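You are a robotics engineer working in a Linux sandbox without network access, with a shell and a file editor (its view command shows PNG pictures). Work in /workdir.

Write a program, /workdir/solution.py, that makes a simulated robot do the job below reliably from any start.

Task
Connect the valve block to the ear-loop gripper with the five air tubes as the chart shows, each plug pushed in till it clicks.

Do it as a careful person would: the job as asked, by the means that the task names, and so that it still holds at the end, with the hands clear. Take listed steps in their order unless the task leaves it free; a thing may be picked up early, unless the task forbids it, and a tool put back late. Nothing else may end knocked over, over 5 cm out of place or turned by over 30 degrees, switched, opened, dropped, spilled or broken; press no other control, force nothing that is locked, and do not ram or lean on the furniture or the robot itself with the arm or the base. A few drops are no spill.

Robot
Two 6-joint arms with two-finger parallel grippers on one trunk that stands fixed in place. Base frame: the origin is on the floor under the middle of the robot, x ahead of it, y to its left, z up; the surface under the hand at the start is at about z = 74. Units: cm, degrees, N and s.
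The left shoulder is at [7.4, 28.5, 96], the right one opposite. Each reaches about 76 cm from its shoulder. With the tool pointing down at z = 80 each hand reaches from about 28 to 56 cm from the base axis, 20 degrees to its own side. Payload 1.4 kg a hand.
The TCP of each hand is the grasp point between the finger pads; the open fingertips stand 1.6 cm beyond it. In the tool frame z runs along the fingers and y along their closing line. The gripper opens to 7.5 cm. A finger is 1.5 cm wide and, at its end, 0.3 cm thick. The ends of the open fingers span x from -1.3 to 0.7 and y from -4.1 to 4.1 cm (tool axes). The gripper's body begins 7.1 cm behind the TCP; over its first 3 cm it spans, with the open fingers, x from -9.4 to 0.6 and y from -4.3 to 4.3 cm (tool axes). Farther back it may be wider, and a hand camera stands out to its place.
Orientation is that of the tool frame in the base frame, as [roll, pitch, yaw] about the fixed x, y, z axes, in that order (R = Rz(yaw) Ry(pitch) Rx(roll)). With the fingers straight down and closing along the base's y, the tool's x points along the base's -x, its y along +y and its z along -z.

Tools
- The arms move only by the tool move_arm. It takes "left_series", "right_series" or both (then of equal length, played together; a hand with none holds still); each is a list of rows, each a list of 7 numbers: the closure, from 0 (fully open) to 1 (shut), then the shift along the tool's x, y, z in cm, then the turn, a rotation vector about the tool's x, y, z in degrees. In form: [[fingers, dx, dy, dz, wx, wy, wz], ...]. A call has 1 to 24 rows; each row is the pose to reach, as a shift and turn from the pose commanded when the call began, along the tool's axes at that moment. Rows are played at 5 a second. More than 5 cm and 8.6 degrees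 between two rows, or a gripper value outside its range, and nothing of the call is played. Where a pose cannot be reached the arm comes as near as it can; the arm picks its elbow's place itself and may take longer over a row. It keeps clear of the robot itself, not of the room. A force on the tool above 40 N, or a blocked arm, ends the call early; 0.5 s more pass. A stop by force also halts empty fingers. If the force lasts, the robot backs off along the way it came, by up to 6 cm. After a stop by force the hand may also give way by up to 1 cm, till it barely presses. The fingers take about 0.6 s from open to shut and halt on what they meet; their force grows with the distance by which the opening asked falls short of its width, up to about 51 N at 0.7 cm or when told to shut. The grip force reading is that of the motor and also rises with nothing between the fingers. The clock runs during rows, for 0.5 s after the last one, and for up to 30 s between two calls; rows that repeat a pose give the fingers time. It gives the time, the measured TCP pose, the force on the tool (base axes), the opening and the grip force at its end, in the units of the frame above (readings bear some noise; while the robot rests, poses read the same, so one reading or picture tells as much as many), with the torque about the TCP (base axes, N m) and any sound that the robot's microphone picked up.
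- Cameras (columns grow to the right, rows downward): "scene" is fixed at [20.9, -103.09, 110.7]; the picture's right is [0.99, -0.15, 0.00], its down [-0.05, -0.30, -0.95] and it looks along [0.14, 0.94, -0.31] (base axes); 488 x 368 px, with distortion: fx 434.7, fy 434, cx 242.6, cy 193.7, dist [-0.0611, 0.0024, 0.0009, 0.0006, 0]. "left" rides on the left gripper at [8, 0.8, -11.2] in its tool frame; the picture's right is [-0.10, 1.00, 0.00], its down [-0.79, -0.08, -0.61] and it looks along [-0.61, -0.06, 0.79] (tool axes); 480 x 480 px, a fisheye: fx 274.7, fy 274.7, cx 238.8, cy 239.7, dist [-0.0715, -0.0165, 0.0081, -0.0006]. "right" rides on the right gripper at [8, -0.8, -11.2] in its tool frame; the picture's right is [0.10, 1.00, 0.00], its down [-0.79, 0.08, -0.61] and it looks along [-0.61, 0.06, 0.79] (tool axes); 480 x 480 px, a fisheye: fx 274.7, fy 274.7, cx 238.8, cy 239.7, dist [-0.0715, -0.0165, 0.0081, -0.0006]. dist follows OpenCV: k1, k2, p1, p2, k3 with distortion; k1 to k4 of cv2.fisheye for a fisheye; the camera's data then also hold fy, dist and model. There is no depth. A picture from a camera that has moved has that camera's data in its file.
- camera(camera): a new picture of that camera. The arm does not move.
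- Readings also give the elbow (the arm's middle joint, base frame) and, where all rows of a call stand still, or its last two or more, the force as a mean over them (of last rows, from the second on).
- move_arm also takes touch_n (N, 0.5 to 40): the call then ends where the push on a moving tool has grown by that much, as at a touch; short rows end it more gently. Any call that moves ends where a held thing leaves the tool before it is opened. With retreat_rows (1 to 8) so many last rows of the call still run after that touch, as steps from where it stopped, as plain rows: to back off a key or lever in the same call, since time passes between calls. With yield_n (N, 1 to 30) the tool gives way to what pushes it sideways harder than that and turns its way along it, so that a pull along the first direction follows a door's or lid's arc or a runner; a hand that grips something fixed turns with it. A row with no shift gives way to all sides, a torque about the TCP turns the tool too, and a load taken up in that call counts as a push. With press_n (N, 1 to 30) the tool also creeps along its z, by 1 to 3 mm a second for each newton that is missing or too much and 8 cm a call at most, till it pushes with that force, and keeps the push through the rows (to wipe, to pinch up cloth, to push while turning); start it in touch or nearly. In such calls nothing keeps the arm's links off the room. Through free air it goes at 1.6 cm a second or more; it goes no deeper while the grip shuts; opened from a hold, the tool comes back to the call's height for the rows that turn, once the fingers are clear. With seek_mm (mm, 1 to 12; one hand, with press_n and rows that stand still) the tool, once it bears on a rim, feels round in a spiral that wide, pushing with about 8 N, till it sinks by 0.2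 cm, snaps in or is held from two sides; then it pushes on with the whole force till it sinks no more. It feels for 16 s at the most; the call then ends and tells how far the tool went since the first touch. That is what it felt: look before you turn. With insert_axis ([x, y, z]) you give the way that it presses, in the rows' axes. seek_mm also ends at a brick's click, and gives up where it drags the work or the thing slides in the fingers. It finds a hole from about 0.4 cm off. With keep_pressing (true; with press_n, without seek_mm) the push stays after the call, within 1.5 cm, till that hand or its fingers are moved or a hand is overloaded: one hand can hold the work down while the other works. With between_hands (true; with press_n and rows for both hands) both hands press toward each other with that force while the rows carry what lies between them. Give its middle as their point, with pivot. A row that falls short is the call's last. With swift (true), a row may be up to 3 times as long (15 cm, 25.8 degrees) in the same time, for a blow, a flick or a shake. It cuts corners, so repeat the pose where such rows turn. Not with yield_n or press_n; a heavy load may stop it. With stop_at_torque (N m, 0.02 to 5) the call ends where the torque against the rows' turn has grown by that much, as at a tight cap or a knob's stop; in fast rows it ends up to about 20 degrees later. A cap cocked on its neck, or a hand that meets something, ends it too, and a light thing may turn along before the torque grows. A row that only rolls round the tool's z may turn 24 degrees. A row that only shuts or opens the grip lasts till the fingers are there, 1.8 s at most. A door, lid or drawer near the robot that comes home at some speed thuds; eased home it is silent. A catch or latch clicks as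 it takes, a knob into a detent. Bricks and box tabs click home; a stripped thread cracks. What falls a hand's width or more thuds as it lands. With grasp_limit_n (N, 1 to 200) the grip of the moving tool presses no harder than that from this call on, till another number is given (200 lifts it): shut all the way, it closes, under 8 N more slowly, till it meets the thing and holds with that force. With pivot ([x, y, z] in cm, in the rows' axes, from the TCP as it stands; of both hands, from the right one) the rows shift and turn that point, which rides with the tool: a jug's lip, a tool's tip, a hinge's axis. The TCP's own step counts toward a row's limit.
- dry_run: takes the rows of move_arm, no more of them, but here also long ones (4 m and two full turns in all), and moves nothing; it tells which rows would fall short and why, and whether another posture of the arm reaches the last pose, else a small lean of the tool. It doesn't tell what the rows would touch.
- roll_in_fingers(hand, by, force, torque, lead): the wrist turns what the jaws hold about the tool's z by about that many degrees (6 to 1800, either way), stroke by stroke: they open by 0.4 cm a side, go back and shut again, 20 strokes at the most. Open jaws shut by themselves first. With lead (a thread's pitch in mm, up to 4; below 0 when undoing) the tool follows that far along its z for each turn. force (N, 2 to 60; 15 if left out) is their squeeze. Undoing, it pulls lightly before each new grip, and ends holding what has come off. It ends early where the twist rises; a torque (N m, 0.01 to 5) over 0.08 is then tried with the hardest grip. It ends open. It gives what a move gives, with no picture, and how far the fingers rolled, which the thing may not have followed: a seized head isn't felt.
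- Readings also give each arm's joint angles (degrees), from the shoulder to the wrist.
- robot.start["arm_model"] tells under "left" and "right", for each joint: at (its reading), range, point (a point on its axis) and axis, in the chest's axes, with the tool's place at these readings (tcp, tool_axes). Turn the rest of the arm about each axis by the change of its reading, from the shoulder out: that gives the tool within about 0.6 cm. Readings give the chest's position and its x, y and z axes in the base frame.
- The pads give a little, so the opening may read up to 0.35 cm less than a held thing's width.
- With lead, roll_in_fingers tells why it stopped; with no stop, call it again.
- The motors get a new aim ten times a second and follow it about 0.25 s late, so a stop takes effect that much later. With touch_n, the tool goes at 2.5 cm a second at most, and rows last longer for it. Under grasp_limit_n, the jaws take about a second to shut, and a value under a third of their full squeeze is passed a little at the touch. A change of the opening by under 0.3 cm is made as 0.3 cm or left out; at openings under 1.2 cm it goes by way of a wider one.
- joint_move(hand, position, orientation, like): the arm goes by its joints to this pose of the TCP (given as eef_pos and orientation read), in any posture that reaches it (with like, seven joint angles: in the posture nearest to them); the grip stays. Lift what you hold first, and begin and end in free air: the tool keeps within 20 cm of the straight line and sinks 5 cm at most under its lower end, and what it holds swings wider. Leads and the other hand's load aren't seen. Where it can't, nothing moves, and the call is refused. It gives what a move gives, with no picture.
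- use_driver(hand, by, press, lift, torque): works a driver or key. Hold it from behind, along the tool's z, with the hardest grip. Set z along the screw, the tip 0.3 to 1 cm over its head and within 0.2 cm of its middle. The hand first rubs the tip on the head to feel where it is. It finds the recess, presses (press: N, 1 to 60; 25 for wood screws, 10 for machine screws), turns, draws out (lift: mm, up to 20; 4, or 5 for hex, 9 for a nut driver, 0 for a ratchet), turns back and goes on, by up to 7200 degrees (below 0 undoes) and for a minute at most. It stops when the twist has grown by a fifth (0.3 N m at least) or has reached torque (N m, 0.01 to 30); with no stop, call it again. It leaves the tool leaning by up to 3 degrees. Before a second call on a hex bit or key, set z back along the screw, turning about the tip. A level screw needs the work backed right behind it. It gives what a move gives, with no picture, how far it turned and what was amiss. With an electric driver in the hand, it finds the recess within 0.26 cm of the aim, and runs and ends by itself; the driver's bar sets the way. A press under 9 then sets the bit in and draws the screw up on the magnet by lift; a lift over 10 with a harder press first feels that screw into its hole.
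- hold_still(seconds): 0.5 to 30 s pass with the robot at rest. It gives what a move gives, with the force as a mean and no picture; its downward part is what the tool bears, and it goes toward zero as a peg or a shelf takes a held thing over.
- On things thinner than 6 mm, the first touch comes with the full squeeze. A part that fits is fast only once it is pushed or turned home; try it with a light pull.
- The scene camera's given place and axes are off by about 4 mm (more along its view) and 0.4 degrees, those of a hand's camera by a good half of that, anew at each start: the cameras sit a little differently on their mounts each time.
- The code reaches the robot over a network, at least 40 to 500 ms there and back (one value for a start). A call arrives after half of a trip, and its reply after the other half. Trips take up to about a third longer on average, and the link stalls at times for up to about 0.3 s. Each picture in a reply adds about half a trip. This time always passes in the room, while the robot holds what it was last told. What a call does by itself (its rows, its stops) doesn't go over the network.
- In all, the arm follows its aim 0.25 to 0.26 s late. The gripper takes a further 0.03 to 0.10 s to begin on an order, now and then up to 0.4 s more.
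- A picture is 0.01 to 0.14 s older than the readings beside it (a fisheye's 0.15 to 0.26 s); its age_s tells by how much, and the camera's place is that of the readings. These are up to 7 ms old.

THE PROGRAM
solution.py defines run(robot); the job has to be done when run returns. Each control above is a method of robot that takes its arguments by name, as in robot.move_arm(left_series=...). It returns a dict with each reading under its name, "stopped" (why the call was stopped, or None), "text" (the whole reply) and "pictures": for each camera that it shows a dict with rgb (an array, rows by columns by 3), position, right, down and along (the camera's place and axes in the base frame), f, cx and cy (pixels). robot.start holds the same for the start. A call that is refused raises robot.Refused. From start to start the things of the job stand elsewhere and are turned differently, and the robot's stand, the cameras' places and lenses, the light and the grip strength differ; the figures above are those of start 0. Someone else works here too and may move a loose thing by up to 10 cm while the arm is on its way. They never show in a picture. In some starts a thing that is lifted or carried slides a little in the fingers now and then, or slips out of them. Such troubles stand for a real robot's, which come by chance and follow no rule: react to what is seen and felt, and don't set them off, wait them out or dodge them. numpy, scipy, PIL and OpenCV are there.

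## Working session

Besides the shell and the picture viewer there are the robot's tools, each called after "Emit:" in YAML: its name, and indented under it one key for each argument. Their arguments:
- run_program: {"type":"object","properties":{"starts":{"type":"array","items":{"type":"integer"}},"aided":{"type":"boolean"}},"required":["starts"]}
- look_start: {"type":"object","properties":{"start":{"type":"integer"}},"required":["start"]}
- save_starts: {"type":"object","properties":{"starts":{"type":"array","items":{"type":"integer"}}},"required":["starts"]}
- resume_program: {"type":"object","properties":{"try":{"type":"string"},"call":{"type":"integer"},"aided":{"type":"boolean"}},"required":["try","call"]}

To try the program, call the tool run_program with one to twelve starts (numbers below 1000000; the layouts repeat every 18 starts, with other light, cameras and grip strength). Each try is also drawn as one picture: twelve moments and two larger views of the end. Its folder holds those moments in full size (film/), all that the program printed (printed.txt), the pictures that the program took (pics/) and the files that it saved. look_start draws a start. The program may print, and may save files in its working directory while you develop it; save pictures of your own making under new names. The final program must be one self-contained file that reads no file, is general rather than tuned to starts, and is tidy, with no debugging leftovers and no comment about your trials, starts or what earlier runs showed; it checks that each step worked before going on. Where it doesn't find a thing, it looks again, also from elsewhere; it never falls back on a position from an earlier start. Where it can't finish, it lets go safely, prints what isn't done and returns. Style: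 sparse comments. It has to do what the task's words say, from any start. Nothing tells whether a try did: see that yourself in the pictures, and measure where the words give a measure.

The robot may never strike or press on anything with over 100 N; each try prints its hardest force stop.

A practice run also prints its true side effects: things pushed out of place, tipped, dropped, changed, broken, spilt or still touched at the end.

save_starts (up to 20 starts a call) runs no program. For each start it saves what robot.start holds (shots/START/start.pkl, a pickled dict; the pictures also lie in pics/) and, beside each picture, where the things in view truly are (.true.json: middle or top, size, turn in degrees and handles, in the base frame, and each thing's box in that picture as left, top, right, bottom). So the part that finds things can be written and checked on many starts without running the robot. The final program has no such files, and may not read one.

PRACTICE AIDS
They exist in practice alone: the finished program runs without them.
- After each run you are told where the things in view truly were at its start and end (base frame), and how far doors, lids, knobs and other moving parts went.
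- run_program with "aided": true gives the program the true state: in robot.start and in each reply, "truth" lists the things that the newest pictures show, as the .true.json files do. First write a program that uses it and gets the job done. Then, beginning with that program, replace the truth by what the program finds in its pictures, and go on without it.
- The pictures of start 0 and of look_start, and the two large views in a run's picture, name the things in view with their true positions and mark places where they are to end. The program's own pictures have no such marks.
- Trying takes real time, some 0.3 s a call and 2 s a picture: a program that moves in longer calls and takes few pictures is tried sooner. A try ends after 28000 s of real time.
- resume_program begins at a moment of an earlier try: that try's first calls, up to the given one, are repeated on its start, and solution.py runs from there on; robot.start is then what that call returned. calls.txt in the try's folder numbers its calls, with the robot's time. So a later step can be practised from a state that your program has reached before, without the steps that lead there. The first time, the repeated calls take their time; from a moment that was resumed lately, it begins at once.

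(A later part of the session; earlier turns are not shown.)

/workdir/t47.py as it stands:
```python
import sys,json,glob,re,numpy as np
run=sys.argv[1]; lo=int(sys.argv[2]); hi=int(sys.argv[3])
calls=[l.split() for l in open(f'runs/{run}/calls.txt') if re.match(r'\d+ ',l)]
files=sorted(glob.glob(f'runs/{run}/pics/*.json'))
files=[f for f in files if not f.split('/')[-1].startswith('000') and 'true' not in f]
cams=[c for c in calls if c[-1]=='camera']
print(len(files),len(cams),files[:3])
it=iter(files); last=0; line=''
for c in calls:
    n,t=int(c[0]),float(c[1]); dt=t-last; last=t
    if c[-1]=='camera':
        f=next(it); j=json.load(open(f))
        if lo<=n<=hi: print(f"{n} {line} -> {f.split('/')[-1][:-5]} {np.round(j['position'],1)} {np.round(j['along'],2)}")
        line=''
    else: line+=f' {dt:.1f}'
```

```bash
cd /workdir && for r in 328 330 331 335; do echo "=== $r"; python3 t47.py 044_start$r 14 700 | awk '{n=0; for(i=2;i<=NF && $i!="->";i++) n++; if(n>=5){print prev2; print prev; print; print "--"} prev2=prev; prev=$0}' | cut -c1-150; done
```

```text
=== 328
51  2.4 -> 060_left [45.8 25.2 88. ] [-0.14 -0.6  -0.79]
53  2.5 -> 062_left [46.1 25.4 86.6] [-0.13 -0.6  -0.79]
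63  1.7 1.3 1.0 1.4 1.5 1.2 2.8 2.1 1.2 -> 075_left [ 26.1  22.6 110.5] [ 0.58 -0.06 -0.81]
--
181  2.6 -> 212_right [ 34.1 -40.3  90.1] [-0.01  0.34 -0.94]
183  2.2 -> 214_right [ 34.1 -40.9  88.9] [-0.01  0.34 -0.94]
193  1.7 1.1 1.3 1.3 1.7 1.2 3.0 1.7 1.3 -> 225_left [ 26.2  22.8 110.7] [ 0.59 -0.07 -0.8 ]
--
227  2.3 -> 262_right [ 36.  -22.8  88.2] [-0.23 -0.57 -0.79]
229  2.2 -> 264_right [ 35.7 -22.8  86.7] [-0.23 -0.56 -0.8 ]
239  1.7 0.9 1.0 0.7 1.6 1.1 3.6 1.8 1.1 -> 275_left [ 26.2  22.8 110.5] [ 0.58 -0.07 -0.81]
--
250  2.4 -> 287_right [ 23.2 -40.9  88.1] [ 0.17  0.59 -0.79]
252  2.3 -> 289_right [ 23.4 -41.2  87. ] [ 0.16  0.58 -0.8 ]
262  1.7 1.1 1.2 1.4 1.9 1.2 3.0 1.7 1.2 -> 300_left [ 26.1  22.9 110.7] [ 0.58 -0.06 -0.81]
--
=== 330
185  2.9 -> 220_right [ 39.2 -30.1  90.1] [ 0.   -0.34 -0.94]
187  2.9 -> 222_right [ 39.6 -29.5  88.6] [ 0.   -0.35 -0.94]
197  2.1 1.2 1.2 1.1 1.9 1.5 3.5 2.1 1.4 -> 233_left [ 25.1  22.6 110. ] [ 0.64 -0.14 -0.75]
--
262  -> 303_right [ 25.8 -34.8 110. ] [ 0.61  0.05 -0.79]
264  4.5 -> 305_right [41.9 -7.4 91.2] [ 0.42 -0.62 -0.66]
270  2.8 2.6 1.5 1.2 3.3 -> 312_left [ 25.1  22.5 109.9] [ 0.65 -0.13 -0.75]
--
305  2.8 -> 349_right [39.6  2.  90.2] [ 0.23 -0.27 -0.94]
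307  2.7 -> 351_right [39.7  2.5 88.9] [ 0.22 -0.28 -0.94]
317  2.1 1.3 1.3 1.0 1.9 1.5 2.5 2.2 1.6 -> 361_left [ 25.1  22.6 109.9] [ 0.65 -0.14 -0.75]
--
322  3.0 -> 367_left [39.5  8.8 89.4] [-0.16 -0.38 -0.91]
324  2.9 -> 369_left [39.7  9.1 87.9] [-0.15 -0.39 -0.91]
334  2.1 1.5 1.3 1.1 1.8 1.5 3.6 2.1 1.4 -> 379_left [ 25.   22.6 110. ] [ 0.65 -0.13 -0.75]
--
335  -> 380_right [ 25.6 -34.8 110.4] [ 0.6   0.05 -0.8 ]
337  4.7 -> 383_right [41.  -5.2 91.1] [ 0.41 -0.63 -0.66]
343  2.8 2.4 1.7 1.4 3.5 -> 389_left [ 25.1  22.5 110. ] [ 0.65 -0.13 -0.75]
--
350  2.8 -> 396_right [ 44.6 -22.8  87. ] [ 0.07  0.59 -0.8 ]
352  2.9 -> 398_right [ 45.2 -22.9  86.9] [ 0.08  0.6  -0.8 ]
362  2.1 1.5 1.5 1.7 1.8 1.5 3.2 2.1 1.5 -> 409_left [ 25.1  22.6 110.1] [ 0.65 -0.13 -0.75]
--
367  2.9 -> 414_right [ 36.7 -19.3  90.2] [ 0.16  0.29 -0.94]
369  2.7 -> 416_right [ 36.3 -19.6  88.9] [ 0.17  0.3  -0.94]
379  2.2 1.6 1.9 1.7 1.9 1.4 3.4 2.0 1.6 -> 427_left [ 25.   22.6 110.2] [ 0.65 -0.13 -0.75]
--
384  2.8 -> 432_right [ 34.3 -22.5  90.3] [ 0.17  0.28 -0.95]
386  2.7 -> 434_right [ 34.4 -22.6  88.9] [ 0.19  0.28 -0.94]
396  2.1 1.5 2.1 1.7 1.8 1.5 3.3 2.0 1.4 -> 445_left [ 25.1  22.6 109.9] [ 0.65 -0.13 -0.75]
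--
=== 331
55  2.8 -> 068_left [51.2 26.9 83.5] [-0.28 -0.8  -0.54]
57  2.8 -> 070_left [50.5 27.2 83.5] [-0.27 -0.8  -0.54]
67  2.2 1.8 1.6 1.7 2.0 1.5 3.4 1.9 1.6 -> 083_left [ 25.9  22.2 110.7] [ 0.59 -0.06 -0.8 ]
--
214  2.2 2.0 -> 252_right [ 36.5 -19.6  87.8] [ 0.92  0.11 -0.37]
216  2.8 -> 254_right [ 36.4 -19.5  86.7] [ 0.92  0.12 -0.36]
229  1.4 1.6 1.5 1.6 1.8 4.2 1.8 1.9 1.6 3.3 2.2 1.6 -> 268_left [ 25.9  22.3 110.6] [ 0.6  -0.06 -0.8 ]
--
236  2.8 -> 276_right [ 27.9 -19.5  85.3] [ 0.72  0.44 -0.54]
238  2.9 -> 278_right [ 28.6 -19.4  83.7] [ 0.71  0.45 -0.54]
248  2.2 1.6 1.3 1.2 1.9 1.5 1.8 2.1 1.6 -> 288_left [ 25.8  22.3 110.6] [ 0.59 -0.05 -0.8 ]
--
259  2.8 -> 300_right [ 26.4 -13.3  87.1] [ 0.54 -0.27 -0.8 ]
261  2.9 -> 302_right [ 25.5 -14.3  86.7] [ 0.55 -0.28 -0.79]
269  2.2 1.9 1.6 1.3 2.0 2.1 1.6 -> 311_left [ 25.7  22.3 110.6] [ 0.59 -0.06 -0.8 ]
--
287  2.9 -> 330_right [ 21.9 -21.4  88.1] [ 0.62  0.03 -0.78]
289  3.0 -> 332_right [ 22.  -21.7  86.6] [ 0.63  0.04 -0.78]
300  2.2 1.6 1.3 1.4 1.1 2.0 1.5 1.8 2.1 1.6 -> 344_left [ 25.7  22.3 110.6] [ 0.6  -0.06 -0.8 ]
--
305  3.3 -> 349_right [ 28.7 -23.5  88. ] [ 0.62 -0.1  -0.78]
307  2.9 -> 351_right [ 28.6 -23.8  86.8] [ 0.62 -0.11 -0.78]
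317  2.2 1.6 3.1 1.7 1.9 1.6 3.2 1.9 1.6 -> 362_left [ 25.7  22.3 110.7] [ 0.6  -0.06 -0.8 ]
--
=== 335
71  -> 087_right [ 25.9 -34.  110.3] [ 0.6   0.08 -0.8 ]
73  3.2 -> 089_left [19.5 28.2 96.1] [ 0.05 -0.01 -1.  ]
79  2.7 2.3 1.7 1.4 1.8 -> 097_left [ 25.5  21.6 110.1] [ 0.63 -0.01 -0.78]
--
92  2.8 -> 112_left [25.9 40.1 85.5] [-0.3  -0.78 -0.55]
94  2.6 -> 115_left [25.2 39.3 83.9] [-0.29 -0.78 -0.55]
104  2.0 1.4 1.2 1.7 1.8 1.4 3.2 2.2 1.5 -> 127_left [ 25.4  21.4 110.3] [ 0.62  0.   -0.78]
--
190  2.7 -> 224_right [ 40.6 -48.1  84.6] [-0.07  0.85 -0.52]
192  2.6 -> 226_right [ 40.6 -48.   83.3] [-0.07  0.85 -0.52]
202  2.0 1.7 1.7 1.6 1.9 1.5 3.2 2.0 1.4 -> 237_left [ 25.6  21.5 110.3] [ 0.62 -0.01 -0.79]
--
300  2.6 -> 343_right [ 17.8 -30.4  90. ] [-0.    0.08 -1.  ]
302  2.6 -> 345_right [ 17.2 -30.4  89.9] [-0.    0.09 -1.  ]
314  2.1 1.1 1.0 1.0 2.7 1.6 1.9 1.4 3.2 2.0 1.4 -> 358_left [ 25.6  21.4 110.4] [ 0.63 -0.01 -0.78]
--
319  2.7 -> 363_right [ 22.4 -36.1  90. ] [ 0.    0.37 -0.93]
321  2.7 -> 365_right [ 22.2 -36.6  88.4] [-0.    0.37 -0.93]
331  2.0 1.4 1.3 1.6 1.7 1.5 3.2 2.0 1.5 -> 376_left [ 25.6  21.4 110.1] [ 0.62 -0.   -0.79]
--
```

```bash
cd /workdir && python3 t47.py 044_start328 194 471 | cut -c1-130
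```

```text
189 189 ['runs/044_start328/pics/002_left.json', 'runs/044_start328/pics/003_right.json', 'runs/044_start328/pics/005_left.json']
194  -> 226_right [ 26.  -35.  110.2] [ 0.6   0.08 -0.8 ]
196  3.0 -> 228_right [ 27.7 -30.1  95.2] [-0.07  0.07 -1.  ]
198  2.6 -> 230_right [ 26.6 -32.8  91.1] [-0.06  0.07 -1.  ]
200  2.3 -> 233_right [ 26.7 -32.5  89.4] [-0.07  0.07 -1.  ]
203  1.8 1.1 -> 236_right [ 27.8 -30.   95.2] [-0.06  0.07 -1.  ]
205  4.0 -> 238_right [ 33.6 -19.5  86.1] [1.   0.09 0.01]
207  2.5 -> 240_right [ 35.1 -19.4  82. ] [1.   0.09 0.03]
209  3.4 -> 242_right [ 34.9 -19.   80.8] [1.   0.08 0.  ]
213  3.3 1.5 2.2 -> 247_right [ 35.  -19.2  79.9] [1.   0.08 0.03]
216  1.6 1.8 -> 250_right [ 29.2 -19.4  88. ] [1.   0.08 0.04]
220  2.1 1.7 1.2 -> 254_left [ 26.   22.8 110.6] [ 0.58 -0.07 -0.81]
221  -> 255_right [ 25.9 -35.1 110.1] [ 0.6   0.07 -0.8 ]
223  3.0 -> 258_right [ 30.5 -44.   93.2] [ 0.07  0.61 -0.79]
225  5.8 -> 260_right [ 35.7 -22.8  93.4] [-0.22 -0.56 -0.8 ]
227  2.3 -> 262_right [ 36.  -22.8  88.2] [-0.23 -0.57 -0.79]
229  2.2 -> 264_right [ 35.7 -22.8  86.7] [-0.23 -0.56 -0.8 ]
239  1.7 0.9 1.0 0.7 1.6 1.1 3.6 1.8 1.1 -> 275_left [ 26.2  22.8 110.5] [ 0.58 -0.07 -0.81]
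240  -> 276_right [ 26.  -35.  110.2] [ 0.59  0.08 -0.8 ]
242  2.5 -> 278_right [ 23.  -40.9  93.3] [ 0.19  0.58 -0.79]
245  3.0 1.7 -> 281_left [ 26.   22.8 110.6] [ 0.58 -0.07 -0.81]
246  -> 282_right [ 26.2 -35.3 110.2] [ 0.58  0.07 -0.81]
248  2.5 -> 285_right [ 22.9 -41.1  93.4] [ 0.19  0.58 -0.79]
250  2.4 -> 287_right [ 23.2 -40.9  88.1] [ 0.17  0.59 -0.79]
252  2.3 -> 289_right [ 23.4 -41.2  87. ] [ 0.16  0.58 -0.8 ]
262  1.7 1.1 1.2 1.4 1.9 1.2 3.0 1.7 1.2 -> 300_left [ 26.1  22.9 110.7] [ 0.58 -0.06 -0.81]
263  -> 301_right [ 26.1 -35.1 110.1] [ 0.59  0.08 -0.8 ]
265  3.6 -> 303_right [ 34.7 -28.5  95. ] [-0.1   0.04 -0.99]
267  2.5 -> 305_right [ 34.8 -31.3  91.1] [-0.09  0.05 -1.  ]
269  2.3 -> 307_right [ 34.8 -31.2  89.3] [-0.09  0.04 -1.  ]
272  2.1 1.1 -> 310_right [ 34.9 -28.4  95.3] [-0.09  0.04 -1.  ]
274  4.3 -> 312_right [ 33.5 -23.6  85.9] [1.   0.07 0.01]
276  2.5 -> 315_right [ 35.  -23.4  81.9] [1.   0.07 0.02]
278  3.5 -> 317_right [ 34.9 -23.5  80.9] [1.   0.09 0.02]
281  1.3 2.3 -> 320_right [ 34.9 -23.5  81.8] [1.   0.09 0.01]
283  3.4 -> 322_right [ 35.1 -23.2  81. ] [1.   0.08 0.01]
286  1.2 2.4 -> 325_right [ 34.5 -23.4  82. ] [1.   0.08 0.01]
288  3.5 -> 327_right [ 34.6 -23.4  80.6] [1.   0.09 0.  ]
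292  3.3 1.5 2.0 -> 332_right [ 34.8 -23.4  80.1] [1.   0.08 0.02]
295  2.1 1.6 -> 335_right [ 36.6 -23.5  87.6] [ 0.91  0.08 -0.41]
297  2.2 -> 337_right [ 36.4 -23.5  86.8] [ 0.91  0.08 -0.4 ]
299  1.6 -> 339_right [ 36.4 -23.5  86.8] [ 0.91  0.08 -0.4 ]
303  2.2 0.9 1.0 -> 343_right [ 36.5 -23.4  86.4] [ 0.92  0.08 -0.39]
306  1.6 1.6 -> 346_right [ 30.2 -23.4  94.2] [ 0.92  0.09 -0.39]
308  1.1 -> 348_right [ 29.9 -19.5  95. ] [ 0.91  0.1  -0.4 ]
310  1.3 -> 351_right [ 29.9 -27.4  95.2] [ 0.91  0.1  -0.4 ]
311  -> 352_right [ 29.9 -27.5  95.2] [ 0.91  0.1  -0.4 ]
314  1.5 1.3 -> 355_right [ 36.3 -23.3  87.6] [ 0.91  0.09 -0.41]
316  2.2 -> 357_right [ 36.2 -23.3  86.4] [ 0.91  0.09 -0.4 ]
318  2.2 -> 359_right [ 36.5 -23.6  86.6] [ 0.91  0.09 -0.4 ]
320  1.6 -> 361_right [ 36.5 -23.6  86.6] [ 0.91  0.08 -0.4 ]
323  1.2 0.9 -> 364_right [ 36.2 -23.5  89.5] [ 0.91  0.08 -0.41]
325  4.8 -> 366_right [ 35.3 -23.4  91.5] [ 0.91  0.09 -0.41]
327  2.2 -> 368_right [ 35.9 -23.3  88.2] [ 0.91  0.08 -0.41]
329  3.2 -> 371_right [ 36.4 -23.7  86.8] [ 0.91  0.1  -0.4 ]
333  2.6 1.4 1.7 -> 375_right [ 36.4 -23.4  86.6] [ 0.92  0.09 -0.39]
336  1.4 1.5 -> 378_right [ 30.5 -23.5  94.5] [ 0.92  0.09 -0.38]
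338  1.1 -> 380_right [ 30.5 -19.4  95.5] [ 0.92  0.09 -0.38]
340  1.2 -> 382_right [ 30.4 -27.5  95.5] [ 0.92  0.09 -0.39]
341  -> 383_right [ 30.4 -27.5  95.5] [ 0.92  0.09 -0.39]
344  1.5 1.4 -> 386_right [ 36.2 -23.5  87.6] [ 0.91  0.09 -0.39]
346  2.3 -> 388_right [ 36.3 -23.2  86.6] [ 0.91  0.08 -0.41]
348  2.2 -> 390_right [ 36.5 -23.5  86.7] [ 0.92  0.08 -0.39]
350  1.6 -> 392_right [ 36.5 -23.6  86.6] [ 0.91  0.09 -0.4 ]
353  1.2 0.9 -> 396_right [ 36.2 -23.6  89.6] [ 0.91  0.09 -0.41]
355  4.8 -> 398_right [ 35.3 -23.4  91.4] [ 0.91  0.08 -0.4 ]
357  2.2 -> 400_right [ 36.2 -23.5  88.3] [ 0.91  0.08 -0.41]
359  3.2 -> 402_right [ 36.3 -23.6  86.6] [ 0.91  0.09 -0.4 ]
363  2.4 1.3 1.8 -> 406_right [ 36.5 -23.5  86.3] [ 0.91  0.08 -0.39]
366  1.7 1.5 -> 409_right [ 30.5 -23.5  94.3] [ 0.91  0.09 -0.4 ]
370  1.5 1.7 1.2 -> 414_left [ 26.   22.9 110.6] [ 0.59 -0.07 -0.81]
371  -> 415_right [ 26.  -35.  110.2] [ 0.6   0.08 -0.8 ]
373  3.5 -> 417_right [ 29.4 -36.3  95. ] [-0.11  0.04 -0.99]
375  2.5 -> 419_right [ 29.9 -39.   91. ] [-0.09  0.03 -1.  ]
377  2.4 -> 421_right [ 29.9 -39.1  89.4] [-0.09  0.03 -1.  ]
380  1.6 1.2 -> 424_right [ 29.6 -36.2  95.2] [-0.08  0.04 -1.  ]
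382  4.7 -> 426_right [ 33.5 -27.7  85.7] [1.   0.09 0.01]
384  2.3 -> 428_right [ 34.8 -27.6  81.7] [1.   0.08 0.02]
386  3.2 -> 430_right [ 34.7 -27.6  80.4] [1.   0.09 0.02]
390  3.2 1.6 1.9 -> 435_right [ 34.9 -27.6  79.6] [1.   0.08 0.03]
393  1.6 1.7 -> 438_right [ 36.2 -27.6  87.5] [ 0.9   0.08 -0.42]
395  2.3 -> 440_right [ 36.7 -27.5  86.6] [ 0.91  0.09 -0.4 ]
397  1.6 -> 442_right [ 36.6 -27.6  86.6] [ 0.91  0.08 -0.4 ]
401  2.2 1.4 1.7 -> 446_right [ 36.7 -27.6  86.4] [ 0.91  0.08 -0.4 ]
404  1.6 1.6 -> 449_right [ 30.9 -27.7  94.5] [ 0.92  0.08 -0.39]
408  1.5 1.5 1.2 -> 453_left [ 26.   22.9 110.8] [ 0.59 -0.06 -0.81]
409  -> 454_right [ 26.3 -34.9 110.2] [ 0.6   0.08 -0.8 ]
411  3.4 -> 457_right [ 27.1 -35.2  95.1] [-0.09  0.05 -0.99]
413  2.5 -> 459_right [ 26.9 -37.9  91.1] [-0.07  0.05 -1.  ]
415  2.2 -> 461_right [ 26.8 -38.   89.3] [-0.08  0.06 -1.  ]
418  1.6 1.1 -> 464_right [ 27.3 -35.   95.3] [-0.07  0.06 -1.  ]
420  4.5 -> 466_right [ 33.7 -31.8  86. ] [1.   0.08 0.02]
422  2.2 -> 468_right [ 35.2 -32.1  81.8] [1.   0.08 0.02]
424  3.2 -> 470_right [ 35.  -31.9  80.6] [1.   0.08 0.  ]
428  3.2 1.6 2.1 -> 474_right [ 35.1 -32.   79.6] [1.   0.08 0.03]
431  1.6 1.6 -> 478_right [ 29.8 -32.1  88. ] [0.99 0.08 0.07]
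435  2.1 1.6 1.3 -> 482_left [ 26.   22.9 110.5] [ 0.58 -0.07 -0.81]
436  -> 483_right [ 26.3 -35.  110.3] [ 0.6   0.07 -0.8 ]
438  3.7 -> 485_right [ 42.  -35.2  94.8] [-0.11  0.03 -0.99]
440  2.3 -> 487_right [ 42.9 -38.   90.7] [-0.11  0.02 -0.99]
442  2.3 -> 489_right [ 42.9 -38.   89.2] [-0.09  0.03 -1.  ]
444  2.3 -> 491_right [ 43.1 -38.1  89.1] [-0.1   0.03 -0.99]
447  1.6 1.3 -> 494_right [ 42.6 -35.3  95.1] [-0.09  0.03 -1.  ]
449  4.7 -> 496_right [ 33.7 -36.2  86.1] [1.   0.08 0.02]
451  2.4 -> 498_right [ 35.  -36.2  82.1] [1.   0.08 0.02]
453  3.2 -> 501_right [ 34.9 -36.1  80.5] [1.   0.08 0.01]
457  3.2 1.6 2.1 -> 505_right [ 35.1 -36.2  79.8] [1.   0.08 0.03]
460  1.6 1.6 -> 508_right [ 29.6 -36.3  88.2] [1.   0.08 0.06]
463  2.1 2.2 -> 511_left [28.8  1.9 88.8] [ 1.   -0.09  0.02]
466  2.3 2.0 -> 514_right [ 28.8 -27.8  89. ] [1.   0.08 0.03]
470  2.2 1.7 1.2 -> 518_left [ 26.   22.8 110.5] [ 0.58 -0.06 -0.82]
471  -> 519_right [ 26.2 -35.  110.2] [ 0.6   0.08 -0.8 ]
```

```bash
cd /workdir && python3 t47.py 044_start329 190 418 | cut -c1-130; grep -nE "open\(|pickle|DBG|truth|trial|earlier run|start [0-9]|TODO" solution.py | cut -c1-140; grep -n "print(" solution.py; python3 -m pyflakes solution.py 2>/dev/null | head
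```

```text
169 169 ['runs/044_start329/pics/002_left.json', 'runs/044_start329/pics/003_right.json', 'runs/044_start329/pics/005_left.json']
190  1.9 1.5 -> 224_left [33.7 32.5 95.6] [-0.11 -0.03 -0.99]
192  4.8 -> 226_left [33.6 20.  86.1] [ 1.   -0.04 -0.05]
194  2.6 -> 228_left [35.2 19.7 81.8] [ 1.   -0.04 -0.03]
196  3.5 -> 230_left [35.  19.7 80.2] [ 1.   -0.05 -0.04]
200  3.5 1.8 2.4 -> 235_left [35.1 19.5 79.4] [ 1.   -0.04 -0.02]
203  1.9 1.8 -> 238_left [29.6 19.2 89. ] [ 1.   -0.03 -0.07]
207  2.5 1.7 1.4 -> 243_left [ 27.2  23.1 111. ] [ 0.54 -0.04 -0.84]
208  -> 244_right [ 26.  -35.8 110.6] [ 0.58  0.09 -0.81]
210  3.7 -> 246_right [ 39.8 -26.   95.5] [-0.13  0.03 -0.99]
212  2.8 -> 248_right [ 39.6 -28.9  91.4] [-0.13  0.04 -0.99]
214  2.5 -> 250_right [ 39.9 -28.7  89.8] [-0.11  0.03 -0.99]
217  1.9 1.4 -> 253_right [ 40.7 -26.2  95.3] [-0.11  0.04 -0.99]
219  4.6 -> 256_right [33.7 -9.8 86.2] [0.99 0.11 0.01]
221  2.7 -> 258_right [34.6 -9.5 82.1] [0.99 0.11 0.01]
223  3.5 -> 260_right [34.7 -9.5 80.7] [ 0.99  0.12 -0.01]
228  3.5 1.7 1.5 2.3 -> 265_right [34.7 -9.4 80. ] [0.99 0.11 0.01]
231  2.0 1.8 -> 269_right [29.1 -9.3 88.4] [0.99 0.1  0.05]
235  2.7 1.8 1.6 -> 273_left [ 26.7  23.1 111.2] [ 0.55 -0.04 -0.84]
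236  -> 274_right [ 26.1 -36.  110.6] [ 0.58  0.09 -0.81]
238  3.0 -> 276_right [ 32.4 -18.4  95.4] [-0.08  0.07 -0.99]
240  2.8 -> 278_right [ 29.8 -20.9  91.6] [-0.1   0.05 -0.99]
242  2.5 -> 280_right [ 30.2 -20.6  89.7] [-0.08  0.06 -0.99]
244  2.6 -> 283_right [ 30.4 -20.5  89.7] [-0.09  0.06 -0.99]
247  1.9 1.4 -> 286_right [ 31.8 -18.2  95.6] [-0.09  0.06 -0.99]
249  4.1 -> 288_right [ 33.5 -14.   86.1] [ 0.99  0.12 -0.  ]
251  2.6 -> 290_right [ 34.3 -14.1  81.9] [ 0.99  0.11 -0.01]
253  3.6 -> 292_right [ 34.9 -13.6  80.4] [0.99 0.11 0.  ]
257  3.4 1.8 2.4 -> 297_right [ 35.1 -13.8  79.6] [0.99 0.11 0.02]
260  2.0 1.7 -> 300_right [ 29.  -14.3  88. ] [0.99 0.11 0.02]
264  2.6 2.1 1.3 -> 304_left [ 26.7  23.1 111.2] [ 0.55 -0.04 -0.84]
265  -> 305_right [ 26.4 -35.7 110.5] [ 0.57  0.09 -0.81]
267  4.3 -> 307_right [ 34.9 -15.5  90.6] [ 0.44 -0.62 -0.65]
273  2.8 2.5 1.7 1.4 3.3 -> 314_left [ 26.6  23.1 111.2] [ 0.55 -0.04 -0.83]
274  -> 315_right [ 26.3 -35.8 110.3] [ 0.57  0.09 -0.82]
276  4.1 -> 317_right [ 41.4 -25.4  95. ] [-0.25  0.24 -0.94]
278  3.2 -> 319_right [ 44.7 -29.5  87.9] [-0.43  0.44 -0.79]
280  2.5 -> 321_right [ 45.  -29.1  87.9] [-0.42  0.42 -0.8 ]
282  2.5 -> 324_right [ 45.3 -29.3  87.9] [-0.42  0.42 -0.8 ]
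287  1.5 1.4 1.2 3.8 -> 329_left [ 26.6  23.  111.2] [ 0.55 -0.04 -0.83]
288  -> 330_right [ 26.2 -35.9 110.7] [ 0.58  0.09 -0.81]
290  3.3 -> 332_right [ 37.6 -28.   95.2] [-0.03  0.32 -0.95]
292  2.8 -> 334_right [ 37.7 -28.6  90.8] [ 0.01  0.32 -0.95]
294  2.5 -> 336_right [ 37.4 -29.   89.8] [ 0.01  0.3  -0.95]
303  1.9 1.4 1.4 1.2 1.7 2.6 2.0 1.3 -> 346_left [ 26.6  23.  111.2] [ 0.55 -0.04 -0.83]
304  -> 347_right [ 26.2 -35.8 110.7] [ 0.58  0.09 -0.81]
306  4.0 -> 349_right [ 41.2 -20.3  95.4] [-0.13 -0.01 -0.99]
308  3.0 -> 351_right [ 42.3 -23.3  91.4] [-0.12  0.02 -0.99]
310  2.5 -> 353_right [ 42.2 -23.   89.9] [-0.13  0.01 -0.99]
313  2.2 1.5 -> 356_right [ 42.8 -20.3  95.5] [-0.11  0.02 -0.99]
315  4.5 -> 359_right [ 33.7 -18.2  86.3] [0.99 0.11 0.  ]
317  2.7 -> 361_right [ 34.9 -17.9  82.1] [0.99 0.1  0.01]
319  3.6 -> 363_right [ 34.7 -18.   80.6] [ 0.99  0.11 -0.01]
323  3.5 1.8 2.4 -> 367_right [ 34.9 -17.8  80.1] [0.99 0.1  0.01]
326  1.9 1.8 -> 370_right [ 29.6 -17.5  88.2] [0.99 0.1  0.04]
330  2.6 1.8 1.3 -> 374_left [ 26.6  23.  111.2] [ 0.55 -0.04 -0.83]
331  -> 375_right [ 26.  -35.8 110.6] [ 0.58  0.09 -0.81]
333  3.3 -> 378_right [ 32.1 -28.1  95.6] [-0.09  0.06 -0.99]
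335  2.6 -> 380_right [ 30.4 -30.1  91.5] [-0.1   0.07 -0.99]
337  2.5 -> 382_right [ 30.4 -30.2  89.8] [-0.09  0.07 -0.99]
339  2.5 -> 384_right [ 30.5 -30.2  89.6] [-0.09  0.07 -0.99]
342  2.0 1.4 -> 387_right [ 32.3 -27.7  95.6] [-0.08  0.07 -0.99]
344  4.3 -> 389_right [ 34.  -22.2  85.8] [0.99 0.11 0.  ]
346  2.9 -> 391_right [ 35.2 -22.   82. ] [0.99 0.1  0.01]
348  3.7 -> 393_right [ 35.  -22.2  80.6] [ 0.99  0.12 -0.02]
352  3.6 1.8 2.3 -> 398_right [ 35.2 -21.9  79.7] [0.99 0.1  0.01]
355  1.9 1.6 -> 401_right [ 30.2 -21.6  87.9] [0.99 0.11 0.06]
359  2.7 1.7 1.4 -> 405_left [ 26.6  22.9 111.2] [ 0.55 -0.04 -0.83]
360  -> 406_right [ 26.2 -35.9 110.5] [ 0.58  0.09 -0.81]
362  3.2 -> 408_right [ 39.7 -28.8  95.8] [-0.04  0.32 -0.95]
364  2.8 -> 410_right [ 39.6 -29.5  90.8] [-0.03  0.32 -0.95]
366  2.8 -> 412_right [ 39.4 -30.   89. ] [-0.03  0.32 -0.95]
376  1.9 1.6 1.4 1.6 1.8 1.4 3.2 1.7 1.5 -> 423_left [ 26.7  23.  111.2] [ 0.55 -0.04 -0.83]
377  -> 424_right [ 26.1 -35.8 110.4] [ 0.57  0.09 -0.81]
379  3.6 -> 426_right [ 35.1 -23.1  95.3] [-0.12  0.02 -0.99]
381  2.6 -> 428_right [ 34.8 -25.4  91.3] [-0.12  0.02 -0.99]
383  2.5 -> 430_right [ 34.9 -25.6  89.5] [-0.12  0.02 -0.99]
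386  2.0 1.4 -> 433_right [ 35.1 -22.8  95.6] [-0.11  0.03 -0.99]
388  4.5 -> 435_right [ 33.8 -26.4  85.8] [ 0.99  0.12 -0.01]
390  2.6 -> 438_right [ 35.1 -26.3  81.9] [0.99 0.1  0.  ]
392  3.6 -> 440_right [ 35.1 -26.2  80.7] [ 0.99  0.11 -0.01]
396  3.6 1.8 2.3 -> 444_right [ 35.3 -26.3  79.7] [0.99 0.11 0.01]
399  2.0 1.7 -> 447_right [ 29.2 -26.5  87.7] [0.99 0.11 0.02]
402  2.6 2.6 -> 450_left [28.8 11.8 88.8] [ 1.   -0.04 -0.03]
404  1.4 -> 452_left [28.5 15.7 90. ] [ 1.   -0.04 -0.03]
406  1.7 -> 454_left [28.6  8.1 90.1] [ 1.   -0.04 -0.03]
409  2.8 2.4 -> 457_right [ 28.9 -18.1  88.9] [0.99 0.11 0.01]
411  1.5 -> 459_right [ 29.2 -14.   89.8] [0.99 0.12 0.01]
413  1.7 -> 462_right [ 28.8 -22.   90.1] [0.99 0.11 0.  ]
417  2.6 2.0 1.6 -> 466_left [ 26.8  22.9 111.1] [ 0.55 -0.04 -0.84]
418  -> 467_right [ 26.  -35.9 110.3] [ 0.58  0.09 -0.81]
1557:            print("Trying again:", trouble)
1586:        print("Stopped:", trouble)
1588:        print(f"Not done: the {colour} tube at the {arm.block.kind} block")
```

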